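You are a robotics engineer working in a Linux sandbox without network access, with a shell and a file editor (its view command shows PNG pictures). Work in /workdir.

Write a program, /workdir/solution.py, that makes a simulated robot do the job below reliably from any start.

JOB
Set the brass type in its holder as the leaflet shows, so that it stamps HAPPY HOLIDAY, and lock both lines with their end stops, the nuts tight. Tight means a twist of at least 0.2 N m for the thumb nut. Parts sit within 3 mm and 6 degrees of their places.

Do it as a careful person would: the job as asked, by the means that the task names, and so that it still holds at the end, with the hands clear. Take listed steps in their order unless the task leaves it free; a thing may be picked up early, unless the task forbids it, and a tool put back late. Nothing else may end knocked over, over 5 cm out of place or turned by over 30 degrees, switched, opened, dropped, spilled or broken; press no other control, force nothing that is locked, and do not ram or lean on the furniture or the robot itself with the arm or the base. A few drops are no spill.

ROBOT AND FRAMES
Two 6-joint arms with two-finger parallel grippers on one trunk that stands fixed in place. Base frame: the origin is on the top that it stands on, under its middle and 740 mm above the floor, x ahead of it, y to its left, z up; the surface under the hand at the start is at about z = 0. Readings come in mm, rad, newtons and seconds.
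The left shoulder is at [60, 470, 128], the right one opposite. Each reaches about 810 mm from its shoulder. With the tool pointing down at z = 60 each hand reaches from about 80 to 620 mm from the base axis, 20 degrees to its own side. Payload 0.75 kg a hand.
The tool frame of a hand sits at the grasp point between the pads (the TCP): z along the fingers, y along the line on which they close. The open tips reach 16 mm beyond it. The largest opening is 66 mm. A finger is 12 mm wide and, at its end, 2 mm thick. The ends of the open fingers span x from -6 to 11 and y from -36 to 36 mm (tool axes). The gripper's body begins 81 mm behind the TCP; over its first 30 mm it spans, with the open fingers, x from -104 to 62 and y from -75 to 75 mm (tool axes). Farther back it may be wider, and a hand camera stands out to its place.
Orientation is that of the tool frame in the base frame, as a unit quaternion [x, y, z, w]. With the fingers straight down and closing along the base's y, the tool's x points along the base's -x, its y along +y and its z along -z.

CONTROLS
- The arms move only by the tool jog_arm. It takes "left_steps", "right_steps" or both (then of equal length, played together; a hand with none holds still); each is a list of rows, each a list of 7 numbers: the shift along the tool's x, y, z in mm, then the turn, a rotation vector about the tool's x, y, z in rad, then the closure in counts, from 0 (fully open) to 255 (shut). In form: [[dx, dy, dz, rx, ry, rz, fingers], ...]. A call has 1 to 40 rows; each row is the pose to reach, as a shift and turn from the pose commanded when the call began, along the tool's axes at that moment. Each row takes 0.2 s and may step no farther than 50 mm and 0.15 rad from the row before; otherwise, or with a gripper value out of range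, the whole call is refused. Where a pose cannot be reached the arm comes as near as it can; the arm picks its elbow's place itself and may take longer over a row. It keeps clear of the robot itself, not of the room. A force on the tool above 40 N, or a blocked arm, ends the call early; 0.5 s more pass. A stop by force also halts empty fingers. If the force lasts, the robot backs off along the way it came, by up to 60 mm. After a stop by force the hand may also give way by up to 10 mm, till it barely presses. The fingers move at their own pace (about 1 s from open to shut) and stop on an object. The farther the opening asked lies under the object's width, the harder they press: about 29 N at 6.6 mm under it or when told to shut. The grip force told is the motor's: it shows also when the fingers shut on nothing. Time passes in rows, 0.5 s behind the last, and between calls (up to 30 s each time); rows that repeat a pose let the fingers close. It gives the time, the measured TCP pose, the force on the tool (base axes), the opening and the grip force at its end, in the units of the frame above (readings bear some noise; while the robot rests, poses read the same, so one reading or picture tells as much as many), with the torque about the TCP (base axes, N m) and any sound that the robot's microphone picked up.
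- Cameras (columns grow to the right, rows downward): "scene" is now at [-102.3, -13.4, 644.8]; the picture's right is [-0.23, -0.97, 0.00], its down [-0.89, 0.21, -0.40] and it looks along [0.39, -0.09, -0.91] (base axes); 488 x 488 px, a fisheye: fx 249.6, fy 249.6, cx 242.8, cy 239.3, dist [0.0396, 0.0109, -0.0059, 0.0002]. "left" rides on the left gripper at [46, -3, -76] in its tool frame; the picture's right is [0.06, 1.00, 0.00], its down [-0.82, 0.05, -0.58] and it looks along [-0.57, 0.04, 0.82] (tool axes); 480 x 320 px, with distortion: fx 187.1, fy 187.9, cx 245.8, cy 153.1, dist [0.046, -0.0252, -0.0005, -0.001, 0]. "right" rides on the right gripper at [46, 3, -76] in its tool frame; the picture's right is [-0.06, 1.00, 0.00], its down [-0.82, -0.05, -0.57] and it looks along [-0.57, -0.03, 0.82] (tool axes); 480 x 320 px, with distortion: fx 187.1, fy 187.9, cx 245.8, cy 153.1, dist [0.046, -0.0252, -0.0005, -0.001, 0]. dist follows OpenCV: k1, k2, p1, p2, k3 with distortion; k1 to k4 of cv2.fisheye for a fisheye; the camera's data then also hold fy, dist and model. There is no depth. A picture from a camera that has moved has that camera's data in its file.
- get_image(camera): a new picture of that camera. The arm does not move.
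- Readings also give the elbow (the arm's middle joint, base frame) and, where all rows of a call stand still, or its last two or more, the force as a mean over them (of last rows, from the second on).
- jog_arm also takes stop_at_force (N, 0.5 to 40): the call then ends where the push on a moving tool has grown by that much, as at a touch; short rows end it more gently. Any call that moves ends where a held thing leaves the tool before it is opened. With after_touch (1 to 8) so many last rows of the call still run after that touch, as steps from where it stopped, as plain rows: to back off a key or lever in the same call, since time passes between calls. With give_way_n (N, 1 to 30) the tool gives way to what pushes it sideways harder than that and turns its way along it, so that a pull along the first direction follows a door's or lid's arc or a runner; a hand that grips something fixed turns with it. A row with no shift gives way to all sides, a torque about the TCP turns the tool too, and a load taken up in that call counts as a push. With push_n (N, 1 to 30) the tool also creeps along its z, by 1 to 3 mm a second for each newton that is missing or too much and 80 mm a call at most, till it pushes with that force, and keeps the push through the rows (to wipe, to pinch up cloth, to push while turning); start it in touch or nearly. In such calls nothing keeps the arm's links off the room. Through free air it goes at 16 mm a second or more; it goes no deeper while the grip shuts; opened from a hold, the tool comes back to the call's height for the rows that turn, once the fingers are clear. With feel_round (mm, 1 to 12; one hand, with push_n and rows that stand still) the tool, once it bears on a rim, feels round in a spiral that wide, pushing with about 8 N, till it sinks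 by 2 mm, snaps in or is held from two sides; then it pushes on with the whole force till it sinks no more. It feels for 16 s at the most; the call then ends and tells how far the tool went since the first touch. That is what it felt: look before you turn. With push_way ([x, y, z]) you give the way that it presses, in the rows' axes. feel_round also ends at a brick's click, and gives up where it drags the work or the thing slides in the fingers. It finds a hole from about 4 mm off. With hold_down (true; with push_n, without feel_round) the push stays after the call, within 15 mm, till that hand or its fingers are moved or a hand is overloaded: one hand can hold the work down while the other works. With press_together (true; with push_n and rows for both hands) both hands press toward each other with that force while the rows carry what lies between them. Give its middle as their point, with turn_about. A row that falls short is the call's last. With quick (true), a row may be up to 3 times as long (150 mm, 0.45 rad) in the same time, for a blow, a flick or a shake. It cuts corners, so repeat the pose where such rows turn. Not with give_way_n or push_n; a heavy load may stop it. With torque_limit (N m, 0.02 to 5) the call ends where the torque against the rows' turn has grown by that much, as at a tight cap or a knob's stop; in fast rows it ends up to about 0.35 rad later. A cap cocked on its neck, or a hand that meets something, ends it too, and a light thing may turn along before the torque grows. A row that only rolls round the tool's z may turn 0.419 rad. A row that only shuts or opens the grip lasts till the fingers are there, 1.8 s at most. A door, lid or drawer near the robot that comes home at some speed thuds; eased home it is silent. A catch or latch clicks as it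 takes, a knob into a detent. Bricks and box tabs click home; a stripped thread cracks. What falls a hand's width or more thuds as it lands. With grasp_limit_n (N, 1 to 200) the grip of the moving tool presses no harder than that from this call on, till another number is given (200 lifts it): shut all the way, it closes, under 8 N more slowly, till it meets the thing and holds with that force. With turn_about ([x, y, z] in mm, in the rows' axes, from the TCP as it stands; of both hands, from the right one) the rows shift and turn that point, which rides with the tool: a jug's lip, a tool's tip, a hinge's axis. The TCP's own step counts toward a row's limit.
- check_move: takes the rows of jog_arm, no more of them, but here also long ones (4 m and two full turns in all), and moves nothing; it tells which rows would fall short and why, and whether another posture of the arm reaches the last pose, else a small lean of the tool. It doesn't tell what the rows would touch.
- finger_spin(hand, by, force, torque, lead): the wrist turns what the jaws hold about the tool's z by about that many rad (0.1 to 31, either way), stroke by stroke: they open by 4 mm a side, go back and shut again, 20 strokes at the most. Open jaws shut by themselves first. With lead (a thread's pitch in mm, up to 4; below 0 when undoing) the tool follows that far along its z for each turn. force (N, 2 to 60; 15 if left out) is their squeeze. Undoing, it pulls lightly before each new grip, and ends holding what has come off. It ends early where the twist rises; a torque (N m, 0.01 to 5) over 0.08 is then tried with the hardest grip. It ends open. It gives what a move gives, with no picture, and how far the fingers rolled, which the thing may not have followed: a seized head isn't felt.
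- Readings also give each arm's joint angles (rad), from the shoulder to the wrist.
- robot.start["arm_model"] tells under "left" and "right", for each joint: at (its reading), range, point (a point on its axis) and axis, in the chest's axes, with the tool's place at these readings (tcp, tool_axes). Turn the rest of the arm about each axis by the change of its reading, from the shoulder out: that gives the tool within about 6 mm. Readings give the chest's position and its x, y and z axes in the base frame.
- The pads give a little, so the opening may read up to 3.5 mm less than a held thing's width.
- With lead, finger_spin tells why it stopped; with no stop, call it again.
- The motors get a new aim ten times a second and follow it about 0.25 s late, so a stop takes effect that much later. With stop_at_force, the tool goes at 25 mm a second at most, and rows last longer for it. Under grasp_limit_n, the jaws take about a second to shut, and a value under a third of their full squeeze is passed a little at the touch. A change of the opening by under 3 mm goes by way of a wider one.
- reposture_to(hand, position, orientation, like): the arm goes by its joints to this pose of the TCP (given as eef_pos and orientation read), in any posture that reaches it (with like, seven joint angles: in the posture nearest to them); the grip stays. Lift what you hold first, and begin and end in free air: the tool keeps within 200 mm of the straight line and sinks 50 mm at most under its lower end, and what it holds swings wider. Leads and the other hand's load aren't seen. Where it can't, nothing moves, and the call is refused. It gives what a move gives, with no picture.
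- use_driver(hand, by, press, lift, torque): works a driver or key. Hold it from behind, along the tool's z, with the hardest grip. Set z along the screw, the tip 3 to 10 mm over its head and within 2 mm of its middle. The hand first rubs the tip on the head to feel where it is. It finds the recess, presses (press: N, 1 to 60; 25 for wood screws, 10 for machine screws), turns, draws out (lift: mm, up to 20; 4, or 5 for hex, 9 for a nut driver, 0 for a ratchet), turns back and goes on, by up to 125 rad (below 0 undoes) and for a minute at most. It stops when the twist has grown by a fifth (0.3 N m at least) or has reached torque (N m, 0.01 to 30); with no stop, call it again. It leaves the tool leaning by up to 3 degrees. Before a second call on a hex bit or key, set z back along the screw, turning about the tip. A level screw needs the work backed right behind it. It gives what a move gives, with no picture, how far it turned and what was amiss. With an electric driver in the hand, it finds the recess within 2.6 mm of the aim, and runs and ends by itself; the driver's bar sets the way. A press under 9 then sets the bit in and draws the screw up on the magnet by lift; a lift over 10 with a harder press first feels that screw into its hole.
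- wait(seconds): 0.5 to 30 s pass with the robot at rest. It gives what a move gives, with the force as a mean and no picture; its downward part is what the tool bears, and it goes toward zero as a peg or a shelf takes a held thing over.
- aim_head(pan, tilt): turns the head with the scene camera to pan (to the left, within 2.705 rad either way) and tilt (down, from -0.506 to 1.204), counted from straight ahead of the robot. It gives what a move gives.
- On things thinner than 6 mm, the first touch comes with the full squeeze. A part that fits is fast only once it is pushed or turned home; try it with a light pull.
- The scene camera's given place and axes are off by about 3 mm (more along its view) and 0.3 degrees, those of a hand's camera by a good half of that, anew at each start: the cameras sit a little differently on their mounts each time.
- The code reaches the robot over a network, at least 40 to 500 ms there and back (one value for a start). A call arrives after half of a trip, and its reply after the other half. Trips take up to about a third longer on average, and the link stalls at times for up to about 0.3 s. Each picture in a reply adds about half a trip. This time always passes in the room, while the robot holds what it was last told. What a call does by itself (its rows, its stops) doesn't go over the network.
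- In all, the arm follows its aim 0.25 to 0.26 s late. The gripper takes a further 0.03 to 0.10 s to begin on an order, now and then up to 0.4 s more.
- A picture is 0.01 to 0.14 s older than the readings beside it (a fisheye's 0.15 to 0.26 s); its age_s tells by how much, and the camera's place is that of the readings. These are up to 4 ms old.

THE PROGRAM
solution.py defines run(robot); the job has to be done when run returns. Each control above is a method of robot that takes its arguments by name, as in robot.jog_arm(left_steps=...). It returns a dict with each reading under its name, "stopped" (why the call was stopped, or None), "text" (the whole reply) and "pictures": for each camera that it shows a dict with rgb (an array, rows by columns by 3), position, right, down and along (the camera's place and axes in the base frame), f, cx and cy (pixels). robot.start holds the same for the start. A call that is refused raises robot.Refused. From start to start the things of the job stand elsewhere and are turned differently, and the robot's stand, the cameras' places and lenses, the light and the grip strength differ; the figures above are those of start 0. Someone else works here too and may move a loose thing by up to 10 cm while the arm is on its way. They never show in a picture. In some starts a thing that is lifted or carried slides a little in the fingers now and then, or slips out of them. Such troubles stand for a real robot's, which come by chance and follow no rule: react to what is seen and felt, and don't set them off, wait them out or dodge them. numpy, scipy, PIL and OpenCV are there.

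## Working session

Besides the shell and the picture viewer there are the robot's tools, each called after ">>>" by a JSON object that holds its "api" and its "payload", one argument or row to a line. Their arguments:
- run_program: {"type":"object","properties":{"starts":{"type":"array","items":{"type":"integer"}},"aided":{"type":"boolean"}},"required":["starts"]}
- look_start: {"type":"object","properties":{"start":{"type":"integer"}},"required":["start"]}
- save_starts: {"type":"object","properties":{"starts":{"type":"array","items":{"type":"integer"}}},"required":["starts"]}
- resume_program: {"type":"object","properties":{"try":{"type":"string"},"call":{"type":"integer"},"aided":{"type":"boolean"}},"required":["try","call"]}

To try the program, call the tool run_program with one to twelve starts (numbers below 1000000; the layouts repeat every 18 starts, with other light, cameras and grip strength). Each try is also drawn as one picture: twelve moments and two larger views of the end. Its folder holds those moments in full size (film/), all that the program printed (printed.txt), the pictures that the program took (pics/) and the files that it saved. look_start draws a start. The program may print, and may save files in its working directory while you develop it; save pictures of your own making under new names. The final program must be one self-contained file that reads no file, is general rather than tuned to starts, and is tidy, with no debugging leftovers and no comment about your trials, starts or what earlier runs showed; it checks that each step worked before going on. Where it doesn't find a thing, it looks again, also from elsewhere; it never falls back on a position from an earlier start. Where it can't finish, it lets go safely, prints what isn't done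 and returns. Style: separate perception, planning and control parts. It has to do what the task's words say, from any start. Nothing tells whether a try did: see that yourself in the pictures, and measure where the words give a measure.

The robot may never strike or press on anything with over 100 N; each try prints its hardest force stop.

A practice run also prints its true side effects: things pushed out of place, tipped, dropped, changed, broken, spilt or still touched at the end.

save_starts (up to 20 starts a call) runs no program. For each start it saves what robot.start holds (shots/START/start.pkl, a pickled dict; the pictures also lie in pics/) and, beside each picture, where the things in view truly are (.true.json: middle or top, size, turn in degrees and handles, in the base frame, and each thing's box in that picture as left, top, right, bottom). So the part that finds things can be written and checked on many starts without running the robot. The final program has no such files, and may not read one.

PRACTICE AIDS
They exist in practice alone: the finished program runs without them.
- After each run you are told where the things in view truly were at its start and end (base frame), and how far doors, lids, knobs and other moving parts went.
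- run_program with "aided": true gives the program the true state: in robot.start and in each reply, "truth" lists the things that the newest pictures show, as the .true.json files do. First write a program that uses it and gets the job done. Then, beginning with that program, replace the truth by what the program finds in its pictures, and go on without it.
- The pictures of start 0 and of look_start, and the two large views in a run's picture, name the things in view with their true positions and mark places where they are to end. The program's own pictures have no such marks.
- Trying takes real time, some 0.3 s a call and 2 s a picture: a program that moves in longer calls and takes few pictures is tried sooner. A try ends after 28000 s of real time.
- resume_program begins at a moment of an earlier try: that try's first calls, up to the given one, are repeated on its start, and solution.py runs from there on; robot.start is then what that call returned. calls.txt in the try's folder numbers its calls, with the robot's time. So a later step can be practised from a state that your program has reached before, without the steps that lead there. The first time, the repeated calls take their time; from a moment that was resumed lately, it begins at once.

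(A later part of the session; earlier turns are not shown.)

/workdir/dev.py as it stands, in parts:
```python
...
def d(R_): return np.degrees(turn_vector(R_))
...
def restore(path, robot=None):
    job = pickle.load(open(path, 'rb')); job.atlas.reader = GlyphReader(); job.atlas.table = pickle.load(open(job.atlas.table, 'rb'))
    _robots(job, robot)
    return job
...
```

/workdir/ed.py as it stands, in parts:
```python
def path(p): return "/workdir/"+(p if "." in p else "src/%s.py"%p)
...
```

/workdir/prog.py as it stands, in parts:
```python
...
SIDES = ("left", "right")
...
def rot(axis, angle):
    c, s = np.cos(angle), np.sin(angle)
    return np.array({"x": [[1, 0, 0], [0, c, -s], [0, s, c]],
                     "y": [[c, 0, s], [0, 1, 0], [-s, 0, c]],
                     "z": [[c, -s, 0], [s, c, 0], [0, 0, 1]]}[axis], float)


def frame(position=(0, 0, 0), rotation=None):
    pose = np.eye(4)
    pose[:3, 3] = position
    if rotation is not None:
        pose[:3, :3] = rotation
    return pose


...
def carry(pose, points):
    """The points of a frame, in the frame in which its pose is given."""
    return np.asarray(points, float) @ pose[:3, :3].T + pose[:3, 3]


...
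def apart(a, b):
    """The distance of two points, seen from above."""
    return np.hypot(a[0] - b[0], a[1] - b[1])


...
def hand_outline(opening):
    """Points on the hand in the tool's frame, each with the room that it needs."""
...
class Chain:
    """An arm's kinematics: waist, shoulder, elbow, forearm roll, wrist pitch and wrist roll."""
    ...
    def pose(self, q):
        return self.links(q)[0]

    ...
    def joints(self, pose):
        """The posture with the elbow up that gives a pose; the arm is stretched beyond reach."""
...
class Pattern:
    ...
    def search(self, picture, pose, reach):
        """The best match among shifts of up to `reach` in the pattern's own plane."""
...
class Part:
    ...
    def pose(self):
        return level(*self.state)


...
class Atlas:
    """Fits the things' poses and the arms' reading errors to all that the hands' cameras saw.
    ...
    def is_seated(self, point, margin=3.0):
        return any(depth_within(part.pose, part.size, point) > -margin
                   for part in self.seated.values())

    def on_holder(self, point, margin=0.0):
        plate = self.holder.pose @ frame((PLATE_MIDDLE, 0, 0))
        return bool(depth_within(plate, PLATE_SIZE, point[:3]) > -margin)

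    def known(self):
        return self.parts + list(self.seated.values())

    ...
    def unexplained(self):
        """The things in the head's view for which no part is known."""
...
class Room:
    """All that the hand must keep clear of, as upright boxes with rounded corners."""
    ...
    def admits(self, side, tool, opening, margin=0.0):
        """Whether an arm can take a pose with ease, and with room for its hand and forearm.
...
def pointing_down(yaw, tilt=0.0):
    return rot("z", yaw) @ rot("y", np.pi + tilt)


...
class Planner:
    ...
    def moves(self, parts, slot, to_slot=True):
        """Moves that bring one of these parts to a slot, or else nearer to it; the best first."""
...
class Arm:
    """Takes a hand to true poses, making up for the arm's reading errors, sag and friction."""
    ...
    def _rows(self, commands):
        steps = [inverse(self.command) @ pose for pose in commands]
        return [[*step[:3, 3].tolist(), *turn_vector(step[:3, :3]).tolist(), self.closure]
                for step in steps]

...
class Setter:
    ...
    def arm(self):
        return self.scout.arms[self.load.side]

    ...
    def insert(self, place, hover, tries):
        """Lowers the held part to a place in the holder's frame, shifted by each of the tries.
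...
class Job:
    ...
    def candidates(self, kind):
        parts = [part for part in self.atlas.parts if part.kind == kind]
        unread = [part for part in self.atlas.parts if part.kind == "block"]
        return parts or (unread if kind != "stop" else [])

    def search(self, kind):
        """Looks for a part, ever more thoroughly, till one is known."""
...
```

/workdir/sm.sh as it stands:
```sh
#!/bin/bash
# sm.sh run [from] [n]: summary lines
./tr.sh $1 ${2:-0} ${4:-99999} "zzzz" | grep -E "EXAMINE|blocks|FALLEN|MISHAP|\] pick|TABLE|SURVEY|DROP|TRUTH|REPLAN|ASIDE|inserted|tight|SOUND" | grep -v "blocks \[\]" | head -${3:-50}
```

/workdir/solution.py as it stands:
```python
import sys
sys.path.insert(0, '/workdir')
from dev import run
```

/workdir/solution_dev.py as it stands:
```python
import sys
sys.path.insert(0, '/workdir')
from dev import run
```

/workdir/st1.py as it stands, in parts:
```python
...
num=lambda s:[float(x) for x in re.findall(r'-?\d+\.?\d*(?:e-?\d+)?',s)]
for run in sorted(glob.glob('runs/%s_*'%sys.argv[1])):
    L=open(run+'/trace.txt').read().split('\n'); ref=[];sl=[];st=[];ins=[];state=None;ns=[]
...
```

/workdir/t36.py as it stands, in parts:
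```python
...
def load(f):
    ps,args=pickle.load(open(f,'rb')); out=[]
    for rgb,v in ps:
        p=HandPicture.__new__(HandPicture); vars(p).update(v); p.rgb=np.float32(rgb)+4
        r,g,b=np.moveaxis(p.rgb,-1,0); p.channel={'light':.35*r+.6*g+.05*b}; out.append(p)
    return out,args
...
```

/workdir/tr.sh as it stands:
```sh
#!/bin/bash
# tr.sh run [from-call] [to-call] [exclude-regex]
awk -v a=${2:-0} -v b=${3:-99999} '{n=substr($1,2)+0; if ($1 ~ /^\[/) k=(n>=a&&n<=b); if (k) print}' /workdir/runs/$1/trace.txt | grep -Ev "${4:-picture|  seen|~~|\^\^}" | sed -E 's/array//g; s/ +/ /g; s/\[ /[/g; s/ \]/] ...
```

```bash
cd /workdir; W=260 ./tr.sh 019_start31 726 760 zzzz | cut -c1-200; ls runs/019_start31/pics | sed -n '1,3p'; cat crop.py | head -30; cat mont.py | head -30
```

```text
[727 1813s] picture left [343.8 121.5 86.2] yaw -158
[727 1813s] seen parts 3 unexpl 1 words 70 off [0.93 0.25 -0.46 -0.42 2.44 -4.08] [0.51 -1.41 -0.51] holder [319.79 -23.54] -89.38
[727 1813s] mark nut 0.91 (([0.29, -0.5]), '0.0')
[727 1813s] === checkpoint 17 nut
[729 1813s] pick left nut standing [74. -2.3 12.] yaw -0 tilt 24 gap 7 cost 3.5 relay [200. 100. 12.] yaw -60
[732 1820s] picture left [79.1 -2.3 86.3] yaw 180
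[732 1820s] seen parts 3 unexpl 1 words 70 off [0.93 0.25 -0.46 -0.42 2.44 -4.08] [0.51 -1.41 -0.51] holder [319.79 -23.54] -89.38
[732 1820s] REPLAN
[732 1820s] === checkpoint 17 nut
[739 1844s] picture right [91.2 -2.3 90.3] yaw -180
[739 1844s] seen parts 2 unexpl 2 words 28 off [-0.01 0. -0.01 1.93 -1.58 3.14] [0.5 1.4 -0.94] holder [319.79 -23.54] -89.38
[746 1868s] picture left [103. 17. 78.9] yaw 30
[746 1868s] mark nut 0.94 (([-0.24, -0.07]), '0.0')
[746 1868s] seen (nut) parts 3 unexpl 1 words 70 off [0.93 0.25 -0.46 -0.42 2.44 -4.08] [0.51 -1.41 -0.51] holder [319.79 -23.54] -89.38
[749 1876s] picture left [206.1 367. 89.7] yaw 150
[749 1876s] seen parts 3 unexpl 1 words 70 off [0.93 0.25 -0.46 -0.42 2.44 -4.08] [0.51 -1.41 -0.51] holder [319.79 -23.54] -89.38
[753 1886s] picture left [205.9 367.8 92.] yaw 30
[753 1886s] seen parts 3 unexpl 1 words 70 off [0.93 0.25 -0.46 -0.42 2.44 -4.08] [0.51 -1.41 -0.51] holder [319.79 -23.54] -89.38
[755 1886s] pick left nut standing [74.8 -1.2 12.] yaw 0 tilt 24 gap 7 cost 3.5 relay [200. 100. 12.] yaw -60
[759 1899s] picture left [80. -0.1 85.8] yaw 180
[759 1899s] seen parts 3 unexpl 1 words 70 off [0.93 0.25 -0.46 -0.42 2.44 -4.08] [0.51 -1.41 -0.51] holder [319.79 -23.54] -89.38
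[759 1899s] REPLAN
[759 1899s] === checkpoint 17 nut
000_left.json
000_left.png
000_right.json
import sys,cv2,numpy as np,glob,pics
# crop.py out run cols x0 y0 w h scale calls...
out,run,cols,x0,y0,w,h,sc=sys.argv[1],sys.argv[2],*map(int,sys.argv[3:8]),float(sys.argv[8]); ims=[]
for c in sys.argv[9:]:
    f=pics.files(run)[int(c)]; im=cv2.imread(f)[y0:y0+h,x0:x0+w]
    im=(255*(im/255.)**0.75).astype(np.uint8)
    im=cv2.resize(im,None,fx=sc,fy=sc,interpolation=cv2.INTER_CUBIC); cv2.putText(im,c,(5,20),0,.6,(0,0,255),2); ims.append(im)
while len(ims)%cols: ims.append(ims[0]*0)
cv2.imwrite(out,np.vstack([np.hstack(ims[i:i+cols]) for i in range(0,len(ims),cols)]))
import sys, cv2, numpy as np
# usage: mont.py out cols scale [flip] files...
out, cols, sc = sys.argv[1], int(sys.argv[2]), float(sys.argv[3]); fs = sys.argv[4:]
flip = fs[0]=='flip'
if flip: fs=fs[1:]
ims=[]
for f in fs:
    im=cv2.imread(f)
    if flip: im=im[::-1,::-1].copy()
    im=cv2.resize(im,None,fx=sc,fy=sc,interpolation=cv2.INTER_CUBIC if sc>1 else cv2.INTER_AREA)
    cv2.putText(im,f.split('/')[-1][:-4],(5,20),0,0.6,(0,0,255),2); ims.append(im)
H=max(i.shape[0] for i in ims); W=max(i.shape[1] for i in ims)
ims=[np.pad(i,((0,H-i.shape[0]),(0,W-i.shape[1]),(0,0))) for i in ims]
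while len(ims)%cols: ims.append(np.zeros_like(ims[0]))
cv2.imwrite(out,np.vstack([np.hstack(ims[i:i+cols]) for i in range(0,len(ims),cols)]))
```

```bash
cd /workdir; python3 crop.py v/a.png 019_start31 3 0 0 480 320 1 732 739 746 749 753 782; cat pics.py
```

```text
import glob,os,json,pickle,cv2,numpy as np
def files(run):
    calls=[int(l.split()[0]) for l in open(f'/workdir/runs/{run}/calls.txt') if 'get_image' in l]
    fs=sorted((f for f in glob.glob(f'/workdir/runs/{run}/pics/*.png') if not os.path.basename(f).startswith('000')),key=lambda f:int(os.path.basename(f).split('_')[0]))
    return dict(zip(calls[::-1],fs[::-1]))
def load(run,c):
    """HandPicture with the corrected pose that the run had, and the tool pose."""
    import prog
    f=files(run)[c]; d=json.load(open(f[:-4]+'.json')); d['rgb']=cv2.imread(f)[...,::-1]
    if 'scene' in f: return prog.Picture(d)
    side,op,pose,joints,tool=pickle.load(open(f'/workdir/runs/{run}/pic_{c}.pkl','rb'))
    sp=f'/workdir/runs/{run}/start.pkl'
    st=pickle.load(open(sp if os.path.exists(sp) else open(f'/workdir/runs/{run}/origin.txt').read(),'rb'))
    p=prog.HandPicture(d,side,prog.Chain(st,side),op); p.pose=pose; p.tool=tool
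    return p
```

View /workdir/v/a.png

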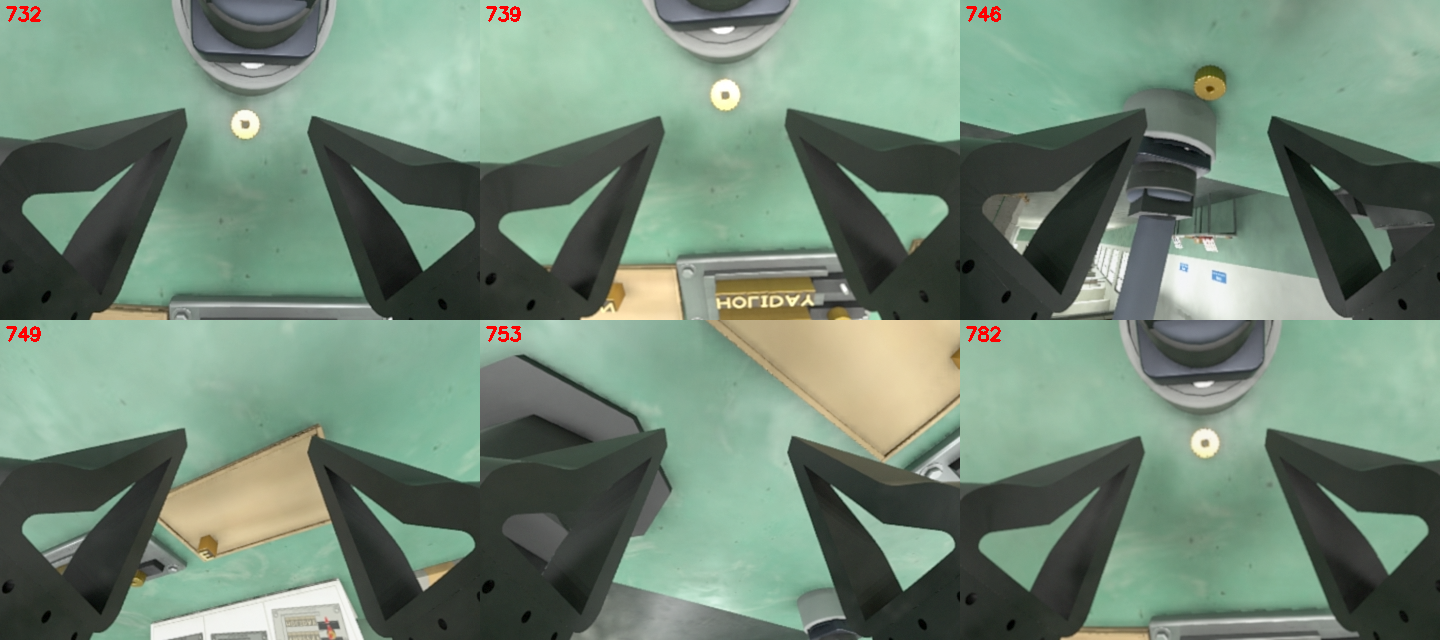

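```bash
cd /workdir; cat > x_env.py <<'EOF'
import sys,re,pickle
sys.path.insert(0,'/workdir')
from prog import *
import os
def run(robot):
    S=int(os.getcwd().split('start')[-1])
    side='left'
    atlas=Atlas({s:Chain(robot.start,s) for s in SIDES}); arm=Arm(robot,side,atlas); ch=arm.chain
    az={0:0,1:-75,2:-35,3:25}[S]
    out=[]; shown=0
    radii=[260,200,170,160,150,140,130,120,110,100]
    for z in (22,55,85):
      for yaw in range(0,360,20):
        for tilt in (0,12,-12,24,-24,36,-36,48,-48):
            Rm=pointing_down(np.radians(az+yaw),np.radians(tilt)); u=rot('z',np.radians(az))[:,0]
            if Rm[:,2]@u>0.01: continue
            poses=[frame((*(ch.shoulder+r*u)[:2],z),Rm) for r in radii]
            q=ch.joints(poses[0])
            if abs(q[5])>3.0: continue
            q0=arm.joints
            lead=[ch.pose(q0+(q-q0)*s) for s in np.linspace(.125,.875,7)]
            rows=arm._rows(lead+poses); last=np.zeros(3)
            for row in rows:
                t=np.array(row[3:6]); o=t*(1-2*np.pi/max(np.linalg.norm(t),1e-9)); last=min(t,o,key=lambda t:np.linalg.norm(t-last)); row[3:6]=last.tolist()
            try: text=robot.check_move(left_steps=rows)['text']
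            except robot.Refused as e: text='REFUSED '+str(e)
            out.append((az,z,yaw,tilt,text))
    pickle.dump(out,open('env.pkl','wb')); print(len(out), out[3][-1][:600])
EOF
echo "import sys
sys.path.insert(0, '/workdir')
from x_env import run" > solution.py; python3 -c "import x_env"
```

```text
(no output)
```

>>> {"api": "run_program", "payload": {
  "starts": [0,1],
  "aided": true
}}

```text
start 0: the program ran to its end; ended at 62 s after 255 calls; force stops 0; side effects: none; picture: runs/020_start0/film.png
truly, at the start (base frame, mm): brass star type middle [408.0, -264.0, 12.0], turned -48.0 degrees; brass type letter h middle [292.0, 277.0, 17.0], turned -44.0 degrees; brass type letter a middle [207.0, -121.0, 17.0], turned -91.0 degrees; brass type letter p middle [259.0, 367.0, 17.0], turned -12.0 degrees; brass type letter p middle [370.0, 155.0, 12.0], turned -92.0 degrees; brass type letter y middle [206.0, -217.0, 17.0], turned -91.0 degrees; brass star type middle [207.0, 469.0, 12.0], turned 166.0 degrees; brass type letter h middle [132.0, 325.0, 12.0], turned 146.0 degrees; brass type letter o middle [368.0, -116.0, 12.0], turned 147.0 degrees; brass type letter l middle [371.0, 74.0, 12.0], turned -29.0 degrees; brass type letter i middle [20.0, -237.0, 12.0], turned 15.0 degrees; brass type letter d middle [143.0, 19.0, 12.0], turned -94.0 degrees; brass type letter a middle [263.0, -122.0, 17.0], turned -91.0 degrees; brass type letter y middle [262.0, -218.0, 17.0], turned -91.0 degrees; end stop middle [-48.0, 94.0, 5.0], turned 48.0 degrees; end stop middle [-53.0, -105.0, 5.0], turned 21.0 degrees
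truly, at the end (base frame, mm): brass star type middle [408.0, -264.0, 12.0], turned -48.0 degrees; brass type letter h middle [292.0, 277.0, 17.0], turned -44.0 degrees; brass type letter a middle [207.0, -121.0, 17.0], turned -91.0 degrees; brass type letter p middle [259.0, 367.0, 17.0], turned -12.0 degrees; brass type letter p middle [370.0, 155.0, 12.0], turned -92.0 degrees; brass type letter y middle [206.0, -217.0, 17.0], turned -91.0 degrees; brass star type middle [207.0, 469.0, 12.0], turned 166.0 degrees; brass type letter h middle [132.0, 325.0, 12.0], turned 146.0 degrees; brass type letter o middle [368.0, -116.0, 12.0], turned 147.0 degrees; brass type letter l middle [371.0, 74.0, 12.0], turned -29.0 degrees; brass type letter i middle [20.0, -237.0, 12.0], turned 15.0 degrees; brass type letter d middle [143.0, 19.0, 12.0], turned -94.0 degrees; brass type letter a middle [263.0, -122.0, 17.0], turned -91.0 degrees; brass type letter y middle [262.0, -218.0, 17.0], turned -91.0 degrees; end stop middle [-48.0, 94.0, 5.0], turned 48.0 degrees; end stop middle [-53.0, -105.0, 5.0], turned 21.0 degrees
255 left hand would fall short: row 16, 17 (row 16: the arm would meet the robot's body; short by 10.0 mm and 0.0 rad; no clear posture reaches the last pose from here)

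start 1: the program ran to its end; ended at 61 s after 255 calls; force stops 0; side effects: none; picture: runs/020_start1/film.png
truly, at the start (base frame, mm): brass star type middle [453.0, 134.0, 12.0], turned -134.0 degrees; brass type letter h middle [401.0, 322.0, 17.0], turned 77.0 degrees; brass type letter a middle [354.0, -91.0, 17.0], turned -89.0 degrees; brass type letter p middle [176.0, 355.0, 12.0], turned 103.0 degrees; brass type letter p middle [124.0, 138.0, 12.0], turned -97.0 degrees; brass type letter y middle [355.0, -187.0, 17.0], turned -89.0 degrees; brass star type middle [247.0, 444.0, 12.0], turned -2.0 degrees; brass type letter h middle [329.0, 433.0, 17.0], turned -89.0 degrees; brass type letter o middle [583.0, -217.0, 12.0], turned 146.0 degrees; brass type letter l middle [292.0, 168.0, 12.0], turned 43.0 degrees; brass type letter i middle [168.0, -67.0, 12.0], turned -23.0 degrees; brass type letter d middle [452.0, 349.0, 12.0], turned 159.0 degrees; brass type letter a middle [410.0, -90.0, 17.0], turned -89.0 degrees; brass type letter y middle [411.0, -186.0, 17.0], turned -89.0 degrees; end stop middle [155.0, 201.0, 5.0], turned -114.0 degrees; end stop middle [250.0, -6.0, 5.0], turned -126.0 degrees
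truly, at the end (base frame, mm): brass star type middle [453.0, 134.0, 12.0], turned -134.0 degrees; brass type letter h middle [401.0, 322.0, 17.0], turned 77.0 degrees; brass type letter a middle [354.0, -91.0, 17.0], turned -89.0 degrees; brass type letter p middle [176.0, 355.0, 12.0], turned 103.0 degrees; brass type letter p middle [124.0, 138.0, 12.0], turned -97.0 degrees; brass type letter y middle [355.0, -187.0, 17.0], turned -89.0 degrees; brass star type middle [247.0, 444.0, 12.0], turned -2.0 degrees; brass type letter h middle [329.0, 433.0, 17.0], turned -89.0 degrees; brass type letter o middle [583.0, -217.0, 12.0], turned 146.0 degrees; brass type letter l middle [292.0, 168.0, 12.0], turned 43.0 degrees; brass type letter i middle [168.0, -67.0, 12.0], turned -23.0 degrees; brass type letter d middle [452.0, 349.0, 12.0], turned 159.0 degrees; brass type letter a middle [410.0, -90.0, 17.0], turned -89.0 degrees; brass type letter y middle [411.0, -186.0, 17.0], turned -89.0 degrees; end stop middle [155.0, 201.0, 5.0], turned -114.0 degrees; end stop middle [250.0, -6.0, 5.0], turned -126.0 degrees
255 left hand would fall short: row 16, 17 (row 16: the arm would meet the robot's body; short by 5.0 mm and 0.0 rad; no clear posture reaches the last pose from here)
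```

```bash
cd /workdir; cp solution_dev.py solution.py; cat > t40.py <<'EOF'
import pickle,re,sys
from prog import *
import dev
radii=[260,200,170,160,150,140,130,120,110,100]
job=dev.restore(sorted(__import__('glob').glob('runs/019_start24/ck_*.pkl'))[0]); A=job.atlas; A.parts=[];A.hints=[]; A.table.trays=[]; A.errors={s:np.zeros(12) for s in SIDES}; room=Room(A); ch=A.chains['left']
for run in ('020_start0','020_start1'):
    D=pickle.load(open(f'runs/{run}/env.pkl','rb')); tab={}
    for az,z,yaw,tilt,text in D:
        m=re.search(r'\(row (\d+): ([^;]*); short by ([\d.]+) mm',text)
        if not m: v='ok' if 'REFUSED' not in text else 'REF'
        else:
            r=int(m[1])-8; v='%d%s'%(radii[r]+float(m[3]),'' if 'body' in m[2] else 'L') if r>=0 else 'lead'
        u=rot('z',np.radians(az))[:,0]; Rm=pointing_down(np.radians(az+yaw),np.radians(tilt))
        mine=next((r for r in range(250,90,-2) if not room.admits('left',frame((*(ch.shoulder+r*u)[:2],z),Rm),36)),90)+2
        tab[z,yaw,tilt]='%s/%d'%(v,mine)
    for z in (22,55,85):
        print(run,'z',z,'   tilt 0,12,24,36,48 (sign inward)')
        for yaw in range(0,360,20):
            row=[tab.get((z,yaw,t),tab.get((z,yaw,-t),'-')) for t in (0,12,24,36,48)]
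            if any(x!='-' for x in row): print('%4d'%yaw,'+' if (z,yaw,24) in tab else '-',' '.join('%9s'%x for x in row))
EOF
python3 t40.py
```

```text
020_start0 z 22    tilt 0,12,24,36,48 (sign inward)
   0 +   139/138   127/124   121/122   120/116   117/252
  20 +   156/146   144/128   135/128   134/124   131/252
  40 +   171/168   162/150   153/132   146/128   145/252
  60 +   175/170   171/162   166/150   160/132   154/252
  80 +   174/152   171/152   174/152   172/148   171/252
 100 -   175/152   171/152   170/152   167/152   170/150
 120 -   172/172   168/174   164/170   158/158   153/138
 140 -   170/202   160/188   150/168   143/142   141/160
 160 -   154/190   142/170   131/238   129/252   126/252
 200 -   158/190   144/170   133/238   131/252   129/252
 220 -   171/202   162/188   151/168   145/142   143/160
 240 -   175/172   171/174   165/170   160/158   155/138
 260 -   174/152   171/152   174/152   174/152   172/150
 280 +   176/152   171/152   171/152   167/148   168/252
 300 +   174/170   170/162   165/150   159/132   153/252
 320 +   170/168   161/150   151/132   145/128   143/252
 340 +   154/146   143/128   134/128   131/124   130/252
020_start0 z 55    tilt 0,12,24,36,48 (sign inward)
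   0 +   129/138   125/124   127/106    130/92    131/92
  20 +   145/146   139/128   139/112    141/94    142/96
  40 +   161/168   155/150   150/128   148/100   149/100
  60 +   167/170   164/162   161/150   157/132   154/108
  80 +   165/152   165/152   164/152   164/148   164/138
 100 -   168/152   164/152   161/152   161/152   161/144
 120 -   165/172   161/174   157/170   155/142   152/120
 140 -   159/202   152/188   147/168   143/116   144/128
 160 -   144/190   138/170   131/198   134/252   136/252
 200 -   146/190   139/170   134/198   136/252   139/252
 220 -   163/202   156/188   150/168   145/116   146/128
 240 -   168/172   164/174   161/170   158/142   155/120
 260 -   165/152   164/152   164/152   165/152   164/144
 280 +   167/152   164/152   161/152   160/148   161/138
 300 +   165/170   161/162   159/150   155/132   153/108
 320 +   159/168   153/150   148/128   146/100   146/100
 340 +   143/146   136/128   138/112    139/94    140/96
020_start0 z 85    tilt 0,12,24,36,48 (sign inward)
   0 +   124/138   125/124   128/106    129/92    131/92
  20 +   138/146   136/128   139/112    141/94    142/96
  40 +   148/168   147/150   147/114    149/98   149/100
  60 +   153/170   151/162   151/128   150/106   149/100
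  80 +   151/152   151/152   153/148   154/138   156/124
 100 -   150/152   149/152   150/150   151/130   154/132
 120 -   148/172   148/154   146/140    146/98    146/98
 140 -   142/202   141/136   141/112    143/96   144/104
 160 -   130/190   130/112   131/164   134/250   136/252
 200 -   133/190   133/112   134/164   136/250   139/252
 220 -   145/202   144/136   144/112    145/96   146/104
 240 -   151/172   150/154   150/140    150/98    149/98
 260 -   151/152   153/152   154/150   155/130   156/132
 280 +   153/152   151/152   150/148   150/138   153/124
 300 +   149/170   149/162   148/128   146/106   148/100
 320 +   145/168   145/150   145/114    146/98   146/100
 340 +   135/146   135/128   138/112    139/94    140/96
020_start1 z 22    tilt 0,12,24,36,48 (sign inward)
   0 +   135/138   124/124   116/122   115/116   114/252
  20 +   152/146   142/128   131/128   130/124   127/252
  40 +   166/168   157/150   149/132   142/128   140/252
  60 +   169/170   165/162   161/150   155/132   150/252
  80 +   168/152   164/152   169/152   165/148   168/252
 100 -   169/152   169/152   169/152   171/152   166/150
 120 -   168/172   164/174   159/170   154/158   149/138
 140 -   164/202   155/188   145/168   139/142   137/160
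 160 -   152/190   138/170   127/238   124/252   123/252
 200 -   156/190   139/170   129/238   126/252   124/252
 220 -   166/202   156/188   146/168   140/142   138/160
 240 -   169/172   165/174   160/170   155/158   150/138
 260 -   167/152   164/152   167/152   165/152   169/150
 280 +   170/152   169/152   170/152   169/148   165/252
 300 +   168/170   165/162   160/150   154/132   148/252
 320 +   165/168   156/150   147/132   140/128   138/252
 340 +   150/146   139/128   128/128   127/124   125/252
020_start1 z 55    tilt 0,12,24,36,48 (sign inward)
   0 +   124/138   120/124   123/106    125/92    126/92
  20 +   142/146   135/128   135/112    136/94    137/96
  40 +   155/168   150/150   145/128   143/100   144/100
  60 +   160/170   157/162   155/150   152/132   149/108
  80 +   161/152   159/152   159/152   157/148   157/138
 100 -   161/152   157/152   157/152   159/152   159/144
 120 -   162/172   159/174   155/170   152/142   148/120
 140 -   157/202   150/188   144/168   139/116   139/128
 160 -   142/190   134/170   127/198   130/252   131/252
 200 -   142/190   134/170   129/198   132/252   133/252
 220 -   155/202   149/188   144/168   140/116   140/128
 240 -   160/172   157/174   154/170   151/142   149/120
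 260 -   162/152   159/152   159/152   157/152   159/144
 280 +   160/152   159/152   157/152   157/148   159/138
 300 +   162/170   159/162   155/150   151/132   148/108
 320 +   156/168   149/150   144/128   142/100   142/100
 340 +   140/146   132/128   132/112    135/94    135/96
020_start1 z 85    tilt 0,12,24,36,48 (sign inward)
   0 +   119/138   120/124   123/106    125/92    126/92
  20 +   132/146   132/128   135/112    136/94    137/96
  40 +   142/168   142/150   142/114    143/98   144/100
  60 +   145/170   145/162   144/128   143/106   143/100
  80 +   146/152   145/152   146/148   148/138   150/124
 100 -   145/152   146/152   148/150   150/130   151/132
 120 -   146/172   145/154   144/140    144/98    143/98
 140 -   140/202   139/136   138/112    138/96   139/104
 160 -   128/190   127/112   127/164   130/250   131/252
 200 -   128/190   128/112   129/164   131/250   133/252
 220 -   139/202   138/136   138/112    139/96   140/104
 240 -   144/172   144/154   143/140    142/98    142/98
 260 -   145/152   146/152   146/150   149/130   150/132
 280 +   145/152   146/152   148/148   149/138   152/124
 300 +   147/170   146/162   145/128   144/106   143/100
 320 +   143/168   142/150   140/114    142/98   142/100
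 340 +   131/146   131/128   132/112    135/94    135/96
```

```bash
cd /workdir; cat > t41.py <<'EOF'
import pickle,re,sys,glob,json
from prog import *
radii=[260,200,170,160,150,140,130,120,110,100]
H=hand_outline(66.); F=H[H[:,2]>-50,:3]
for run in ('020_start0','020_start1'):
    D=pickle.load(open(f'runs/{run}/env.pkl','rb')); res={}
    for az,z,yaw,tilt,text in D:
        m=re.search(r'\(row (\d+): ([^;]*); short by ([\d.]+) mm',text)
        r=radii[int(m[1])-8]+float(m[3])
        P=carry(frame((r,0,z),pointing_down(np.radians(yaw),np.radians(tilt))),F)
        res.setdefault((z,abs(tilt)),[]).append(np.hypot(P[:,0],P[:,1]).min())
    for k,v in res.items(): print(run,k,np.round(v).astype(int))
for s in range(18):
    f=glob.glob(f'shots/{s}/pics/*scene*.true.json') or glob.glob(f'shots/{s}/*scene*.true.json')
    t=json.load(open(f[0])); t=t if isinstance(t,list) else t['things']
    out=[]
    for x in t:
        c=x.get('centre') or x.get('top')
        r=apart((c[0],abs(c[1])),(60,470)); r0=apart(c,(0,0))
        if r<175 or r0<130: out.append((x['name'].split()[-1],c[:2],round(min(r,r0))))
    print(s,out)
EOF
python3 t41.py; W=200 ./sm.sh 019_start32 0 80 | grep -B3 -A6 MISHAP | cut -c1-180
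```

```text
020_start0 (22, 0) [123 126 120 111 108 111 115 129 136 140 130 118 110 110 110 119 124]
020_start0 (22, 12) [118 122 121 113 107 110 118 130 125 127 132 121 110 107 112 120 121]
020_start0 (22, 24) [110 111 118 116 112 112 122 119 111 113 120 123 116 109 115 116 110]
020_start0 (22, 36) [107 108 110 118 114 113 119 110 107 109 112 121 120 109 117 109 105]
020_start0 (22, 48) [103 104 108 113 117 120 114 107 103 106 109 116 122 114 112 106 103]
020_start0 (55, 0) [113 116 110 103 100 104 108 119 127 129 123 111 101 101 101 108 115]
020_start0 (55, 12) [116 117 115 107 101 103 112 122 121 122 126 115 103 100 104 113 114]
020_start0 (55, 24) [115 115 115 112 103 103 116 116 111 114 119 119 106 100 110 113 114]
020_start0 (55, 36) [116 115 112 115 106 107 116 110 112 114 112 119 111 102 113 110 113]
020_start0 (55, 48) [117 115 112 113 111 112 113 110 112 115 112 116 114 108 112 109 113]
020_start0 (85, 0) [108 110  98  89  86  86  92 103 113 116 106  95  87  88  85  95 107]
020_start0 (85, 12) [116 114 107  94  87  88  99 112 113 116 115 101  92  87  92 105 113]
020_start0 (85, 24) [116 115 112 102  92  92 105 110 111 114 113 109  96  89  99 110 114]
020_start0 (85, 36) [116 115 113 108  96  98 108 110 112 114 112 111 102  93 104 110 113]
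020_start0 (85, 48) [117 115 112 108 103 105 107 110 112 115 112 110 107 100 107 109 113]
020_start1 (22, 0) [119 123 115 105 102 105 111 124 134 138 126 112 103 104 104 114 121]
020_start1 (22, 12) [115 120 116 108 100 108 115 125 121 122 126 115 103 105 108 115 117]
020_start1 (22, 24) [105 107 114 112 107 111 118 114 108 110 115 118 109 108 111 112 104]
020_start1 (22, 36) [102 104 106 113 107 117 115 107 102 104 108 116 111 111 112 104 101]
020_start1 (22, 48) [100 100 103 109 114 116 110 103 100 101 104 111 119 112 107 101  98]
020_start1 (55, 0) [108 114 105  96  96  97 105 117 125 125 115 103  98  95  98 105 112]
020_start1 (55, 12) [111 113 110 100  95  96 110 120 117 117 119 108  98  95 102 109 110]
020_start1 (55, 24) [111 111 110 106  98  99 114 113 108 110 113 113 101  96 106 109 108]
020_start1 (55, 36) [112 110 107 110  99 105 113 107 108 110 108 112 103  99 109 106 109]
020_start1 (55, 48) [112 110 107 108 104 110 109 105 108 109 106 110 110 106 107 105 108]
020_start1 (85, 0) [104 104  92  81  81  81  90 102 112 112 101  88  81  80  83  93 103]
020_start1 (85, 12) [111 110 103  88  81  85  96 110 110 111 109  96  85  82  89 103 109]
020_start1 (85, 24) [111 111 108  95  85  90 103 108 108 110 108 102  89  87  96 106 108]
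020_start1 (85, 36) [112 110 107 101  91  97 106 106 108 109 107 104  96  92 102 106 109]
020_start1 (85, 48) [112 110 107 102  97 102 104 105 108 109 106 103 101  99 102 105 108]
0 [('type', [207.0, 469.0], 147), ('h', [132.0, 325.0], 162), ('stop', [-48.0, 94.0], 106), ('stop', [-53.0, -105.0], 118)]
1 [('p', [176.0, 355.0], 163)]
2 []
3 [('a', [94.0, -18.0], 96)]
4 [('d', [154.0, 326.0], 172)]
5 []
6 [('type', [183.0, 450.0], 125)]
7 [('p', [203.0, 468.0], 143)]
8 [('type', [188.0, 477.0], 128)]
9 []
10 []
11 [('p', [90.0, 360.0], 114), ('stop', [119.0, 14.0], 120)]
12 []
13 [('type', [224.0, 463.0], 164)]
14 [('type', [184.0, 386.0], 150)]
15 [('p', [150.0, 335.0], 162), ('stop', [72.0, 73.0], 103)]
16 [('p', [176.0, 398.0], 137)]
17 []
[9 27s] TRUTH []
[99 356s] SURVEY parts **AADEHHILNOPPYYnnss unexplained [('block', ([332., -604.]))]
[101 356s] pick left * standing [178. 388.4 23.] yaw -49 tilt 0 gap 7 cost 0.0 final
[107 367s] MISHAP the left arm stopped: out of reach
[115 383s] TABLE parts HEHPANY*AYLP*DnnIOss unexplained [('block', ([338., -606.]))]
[115 383s] TRUTH []
[117 393s] blocks [('stop', '[400.6 99.4 25.] yaw -90', ([76., 48.]))]
[132 453s] EXAMINE [400.65 99.45 25. -1.56]
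[134 453s] pick left * standing [178. 388.1 23.] yaw -49 tilt 0 gap 7 cost 0.0 final
[154 498s] inserted -0.6800164688321964
--
[186 567s] pick left A standing [340.8 -89.4 28.1] yaw -90 tilt -24 gap 7 cost 2.0 final
[208 610s] inserted -0.29710380715127727
[214 620s] pick left P standing [323.3 528.7 23.] yaw -64 tilt 0 gap 7 cost 0.0 final
[224 641s] MISHAP P is not between the fingers as it should be
[232 659s] TABLE parts HEPANY*YLDnnIOss unexplained [('block', ([338., -606.])), ('block', ([260., 592.]))]
[232 659s] TRUTH []
[255 736s] pick left P standing [251.5 595.7 23.] yaw -64 tilt 0 gap 7 cost 0.0 final
[274 779s] inserted 0.08364882347574465
[280 789s] pick left P standing [424.5 361.8 23.] yaw 102 tilt 0 gap 7 cost 1.5 final
[301 848s] inserted 0.4719213243384601
--
[404 1073s] inserted -0.12545705189490874
[412 1094s] pick right O standing [441.9 -324.4 23.] yaw 114 tilt 0 gap 7 cost 0.0 relay [260. 60. 23.] yaw 60
[433 1153s] pick left O standing [259.9 58.1 23.] yaw -120 tilt 0 gap 7 cost 0.0 final
[443 1178s] MISHAP the left arm stopped: stopped in row 10 (left hand): the held thing left the tool; the commanded pose is now the measured one
[451 1194s] TABLE parts EANYLDnnIss unexplained [('block', ([328., -606.])), ('block', ([262., 52.]))]
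[451 1194s] TRUTH []
[458 1220s] blocks [('stop', '[415.5 101.1 25.1] yaw 90', ([71., 17.]))]
[474 1282s] EXAMINE [415.5 101.13 25. 1.57]
[474 1282s] pick left O standing [263.2 52.7 23.] yaw -104 tilt 0 gap 7 cost 0.0 final
[492 1328s] inserted -0.05887165260919147
--
[608 1555s] pick right Y standing [397.7 -184.9 28.1] yaw -89 tilt 0 gap 7 cost 0.0 relay [240. 0. 23.] yaw 60
[634 1619s] pick left Y standing [239.2 -0.4 23.] yaw 60 tilt 0 gap 7 cost 0.0 final
[657 1670s] inserted -0.4160109846227904
[671 1697s] MISHAP no way to bring stop to its place
[675 1709s] TABLE parts ENnnss unexplained []
[675 1709s] TRUTH []
[697 1774s] pick left stop standing [237.8 159.9 10.] yaw -55 tilt 0 gap 7 cost 0.0 final
[706 1796s] MISHAP the left arm stopped: stopped in row 17 (left hand): the held thing left the tool; the commanded pose is now the measured one
[714 1812s] TABLE parts ENnns unexplained [('block', ([338., -606.])), ('stop', ([227., 116.]))]
[714 1812s] TRUTH [('stop', [226.0, 117.0, 5.0], 180, 124.0)]
[751 1920s] pick left stop standing [223.3 118.9 10.] yaw -55 tilt 0 gap 7 cost 0.0 final
[774 1966s] inserted -0.7932716550558077
[781 1973s] pick left stop standing [155.7 52.6 10.] yaw -162 tilt 0 gap 7 cost 0.0 final
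[803 2022s] inserted -0.6781623885179187
```

```bash
cd /workdir; for s in 18 20 25 32; do echo "== $s"; W=200 ./tr.sh 019_start$s 0 9999 "picture|  seen|go z|settle|mark|roll" | grep -B7 -A5 "no way" | cut -c1-170; done
```

```text
== 18
[534 1166s] pick right stop standing [-54.2 -109. 10.] yaw 22 tilt 12 gap 7 cost 4.7 relay [100. 100. 10.] yaw 150
[542 1190s] held opening 20.9 hold-plan [0.16 0. -0.81] [0. -0.07 0.]
[554 1226s] === checkpoint 14 stop
[559 1241s] pick left stop standing [100.5 101.9 10.] yaw -30 tilt 0 gap 7 cost 0.0 final
[570 1266s] held opening 21.2 hold-plan [0.32 0. 0.04] [0. 0.61 0.]
[582 1290s] inserted -0.44908664984907887
[587 1297s] === checkpoint 15 stop
[587 1297s] MISHAP no way to bring stop to its place
[587 1297s] === checkpoint afresh
[592 1311s] TABLE parts ENnns unexplained []
[592 1311s] TRUTH []
[606 1352s] blocks []
[606 1352s] blocks []
--
[625 1405s] pick left stop standing [-48.8 94.8 10.] yaw 48 tilt 36 gap 7 cost 6.0 relay [100. 100. 10.] yaw 150
[634 1430s] held opening 21.0 hold-plan [-0.49 0. 0.95] [0. -0.37 0.]
[646 1466s] === checkpoint 15 stop
[648 1466s] pick left stop standing [97.7 96.6 10.] yaw -30 tilt 0 gap 7 cost 0.0 final
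[658 1496s] held opening 20.6 hold-plan [0.51 0. -0.06] [0. 0.08 0.]
[667 1515s] inserted -0.279667680593068
[672 1522s] === checkpoint 16 nut
[672 1522s] MISHAP no way to bring nut to its place
[672 1522s] === checkpoint afresh
[678 1536s] TABLE parts ENnn unexplained []
[678 1536s] TRUTH []
[682 1547s] blocks []
[682 1547s] blocks []
== 20
[470 1356s] held opening 21.0 hold-plan [-0.85 0.01 -0.84] [0. -0.05 0.]
[480 1379s] inserted 0.18104601747942795
[486 1390s] === checkpoint 13 Y
[486 1390s] pick right Y standing [336.9 -280.7 28.1] yaw -90 tilt 0 gap 7 cost 0.0 final
[496 1419s] held opening 20.8 hold-plan [-0.37 0.07 0.35] [0. -0.32 0.]
[506 1444s] inserted 1.5424911952230218
[518 1488s] === checkpoint 14 stop
[518 1488s] MISHAP no way to bring stop to its place
[518 1488s] === checkpoint afresh
[522 1530s] TABLE parts EsNnns unexplained []
[522 1530s] TRUTH []
[530 1577s] blocks []
[530 1577s] blocks []
== 25
[374 1085s] pick left H standing [466.3 63.9 22.9] yaw -101 tilt 0 gap 7 cost 0.0 final
[387 1114s] held opening 20.9 hold-plan [-0.52 0.14 -1.77] [0. -0.19 0.]
[397 1136s] inserted -0.5225477884664009
[403 1148s] === checkpoint 8 O
[405 1160s] pick right O standing [485.4 -128.2 23.] yaw 148 tilt 0 gap 7 cost 0.0 relay [260. 40. 23.] yaw 60
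[417 1194s] held opening 21.0 hold-plan [-0.33 -0.31 1.31] [0. -0.29 0.]
[426 1218s] === checkpoint 8 O
[426 1218s] MISHAP no way to bring O to its place
[426 1218s] === checkpoint afresh
[431 1234s] TABLE parts LDInsNYAEnsO unexplained []
[431 1234s] TRUTH []
[438 1261s] blocks []
[438 1261s] blocks [('stop', '[416. 96.5 25.1] yaw 90', ([70., 17.]))]
--
[601 1720s] pick right Y standing [405.1 -221. 27.8] yaw -91 tilt 0 gap 7 cost 0.0 relay [220. 80. 23.] yaw 60
[610 1743s] held opening 20.9 hold-plan [0.14 -0.3 -0.76] [0. -0.09 0.]
[621 1773s] === checkpoint 13 Y
[625 1786s] pick left Y standing [220. 79.7 23.] yaw 60 tilt 0 gap 7 cost 0.0 final
[637 1815s] held opening 20.7 hold-plan [-0.11 0.12 -0.3] [0. -0.15 0.]
[646 1838s] inserted 0.20202857139413766
[658 1867s] === checkpoint 14 stop
[658 1867s] MISHAP no way to bring stop to its place
[658 1867s] === checkpoint afresh
[662 1909s] TABLE parts nsNEns unexplained []
[662 1909s] TRUTH []
[671 1940s] blocks []
[671 1940s] blocks []
== 32
[608 1555s] pick right Y standing [397.7 -184.9 28.1] yaw -89 tilt 0 gap 7 cost 0.0 relay [240. 0. 23.] yaw 60
[619 1580s] held opening 21.2 hold-plan [-0.43 -0.1 -0.21] [0. 0.06 0.]
[630 1607s] === checkpoint 13 Y
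[634 1619s] pick left Y standing [239.2 -0.4 23.] yaw 60 tilt 0 gap 7 cost 0.0 final
[646 1646s] held opening 21.1 hold-plan [0.15 0. -0.14] [0. 0.07 0.]
[657 1670s] inserted -0.4160109846227904
[671 1697s] === checkpoint 14 stop
[671 1697s] MISHAP no way to bring stop to its place
[671 1697s] === checkpoint afresh
[675 1709s] TABLE parts ENnnss unexplained []
[675 1709s] TRUTH []
[686 1740s] blocks []
[686 1740s] blocks []
```

```bash
cd /workdir; cat > t42.py <<'EOF'
import dev,sys,time
from dev import *
for run,c,idx in (('18',587,15),('18',672,16),('20',518,14),('25',426,8),('25',658,14),('32',671,14)):
    job=restore(f'runs/019_start{run}/ck_{c}.pkl'); A=job.atlas; P=job.planner; slot=job.slots[idx]
    print('==',run,c,slot.kind,'parts',[(p.kind,p.state[:2].round().tolist()) for p in A.parts if apart(p.state,A.holder.state)<260 or p.kind==slot.kind],'unexpl',[(h.kind,h.state.round().tolist(),len(h.views)) for h in A.unexplained()])
    t=time.time(); m=next(P.moves(job.candidates(slot.kind),slot),None); print(m and (m.side,m.final),time.time()-t, 'strays',[(p.kind,p.state) for p in A.parts if A.on_holder(p.state)])
EOF
python3 t42.py
```

```text
== 18 587 stop parts [('N', [207.0, -169.0]), ('nut', [28.0, 133.0]), ('nut', [65.0, -191.0]), ('stop', [-49.0, 95.0]), ('*', [250.0, 74.0])] unexpl []
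('left', False) 1.1134862899780273 strays [('*', array([250.32,  74.05,  30.36,   0.03]))]
== 18 672 nut parts [('N', [207.0, -168.0]), ('nut', [28.0, 132.0]), ('nut', [65.0, -191.0]), ('*', [250.0, 75.0])] unexpl []
('left', True) 0.24666190147399902 strays [('*', array([249.71,  74.75,  30.82,   0.05]))]
== 20 518 stop parts [('stop', [281.0, -68.0]), ('N', [337.0, -233.0]), ('nut', [208.0, -21.0]), ('nut', [218.0, 94.0]), ('stop', [154.0, 125.0]), ('*', [405.0, 26.0])] unexpl []
('left', True) 0.30817699432373047 strays [('*', array([405.5 ,  26.44,  32.45,   1.62]))]
== 25 426 O parts [('L', [235.0, 141.0]), ('D', [273.0, 252.0]), ('I', [298.0, 31.0]), ('stop', [285.0, 110.0]), ('N', [350.0, -172.0]), ('Y', [405.0, -221.0]), ('A', [407.0, -125.0]), ('nut', [251.0, -200.0]), ('stop', [197.0, -32.0]), ('O', [261.0, 41.0]), ('*', [397.0, 126.0])] unexpl []
('left', True) 0.11117672920227051 strays [('*', array([396.73, 126.35,  32.1 ,  -0.06]))]
== 25 658 stop parts [('stop', [286.0, 110.0]), ('N', [350.0, -172.0]), ('nut', [251.0, -200.0]), ('stop', [197.0, -32.0]), ('stop', [438.0, 86.0]), ('L', [328.0, 150.0]), ('*', [393.0, 25.0])] unexpl []
('left', True) 0.4527137279510498 strays [('L', array([327.83, 149.92,  33.94,   2.33])), ('*', array([393.14,  24.72,  32.65,   1.55]))]
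== 32 671 stop parts [('E', [370.0, 271.0]), ('N', [341.0, -137.0]), ('nut', [133.0, 112.0]), ('stop', [156.0, 53.0]), ('stop', [238.0, 160.0]), ('stop', [438.0, 90.0]), ('D', [341.0, 94.0])] unexpl [('block', [328.0, -606.0, 23.0, 0.0], 2)]
('left', True) 0.38617944717407227 strays [('D', array([341.49,  93.89,  34.18,   0.44]))]
```

```bash
cd /workdir; cat > t43.py <<'EOF'
# phantom parts: known loose parts in checkpoints that appear only with few sightings & duplicates
import dev,sys,glob,pickle,collections
from dev import *
full=collections.Counter(list('**AADEHHILNOPPYY')+['nut']*2+['stop']*2)
for run in sorted(glob.glob('runs/%s_*'%sys.argv[1])):
    told=set()
    for f in sorted(glob.glob(run+'/ck_*.pkl'),key=lambda f:int(f.split('_')[-1][:-4])):
        job=pickle.load(open(f,'rb')); A=job.atlas
        extra=collections.Counter(p.kind for p in A.known())-full
        for k in extra:
            n=lambda p: sum(s.mark is p for s in A.sightings)
            ps_=sorted((p for p in A.parts if p.kind==k),key=lambda p:(n(p),-A.marks.index(p) if p in A.marks else 0))
            if not ps_: continue
            p=ps_[0]; key=(k,tuple((p.state[:2]/15).round()))
            if key in told: continue
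            told.add(key); s=[s for s in A.sightings if s.mark is p]
            print(run[5:],f.split('_')[-1][:-4],k,p.state.round(1),'n',len(s),'range',[round(np.linalg.norm(x.seen[:3,3])) for x in s][:3],'seated',A.is_seated(p.state[:3]),'holder',A.on_holder(p.state))
EOF
python3 t43.py 019
```

```text
019_start18 587 * [250.3  74.1  30.4   0. ] n 1 range [260] seated True holder True
019_start19 167 I [ 353.  -188.2   28.     1.9] n 1 range [207] seated False holder False
019_start20 249 L [379.9  48.6  41.6   2.1] n 1 range [201] seated False holder True
019_start20 249 I [342.   57.4  33.6   2.3] n 1 range [232] seated False holder True
019_start20 291 I [387.7  57.1  32.    2.2] n 1 range [241] seated False holder True
019_start20 518 * [405.5  26.4  32.5   1.6] n 1 range [226] seated True holder True
019_start24 383 L [242.2 203.5  22.8  -0.1] n 2 range [247, 204] seated False holder False
019_start24 697 L [ 542.3 -247.3   23.     2.8] n 1 range [191] seated False holder False
019_start25 426 * [396.7 126.3  32.1  -0.1] n 1 range [253] seated True holder True
019_start25 467 stop [437.4  86.2  10.    1.6] n 1 range [162] seated False holder False
019_start25 594 L [328.7 150.3  33.1   2.3] n 1 range [250] seated False holder True
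019_start25 658 * [393.1  24.7  32.6   1.5] n 1 range [208] seated True holder True
019_start25 840 L [338.5 155.2  33.8   2.6] n 1 range [276] seated True holder True
019_start26 411 Y [298.4  61.6  33.6  -1.6] n 1 range [253] seated True holder True
019_start26 1068 L [291.7  29.3  34.7  -0.1] n 1 range [199] seated True holder True
019_start28 237 O [217.9  68.   23.    2.2] n 1 range [220] seated False holder False
019_start28 593 L [418.8 160.8  21.8  -0.1] n 1 range [230] seated False holder False
019_start29 108 L [470.5 337.1  23.    0.1] n 1 range [275] seated False holder False
019_start29 162 L [ 329.8 -203.4   27.9   -0.2] n 1 range [230] seated False holder False
019_start31 150 I [399.5 134.1  23.    1.2] n 1 range [270] seated False holder False
019_start32 498 stop [437.4  90.4  10.    1.6] n 1 range [164] seated False holder False
019_start32 671 D [341.5  93.9  34.2   0.4] n 1 range [274] seated True holder True
```

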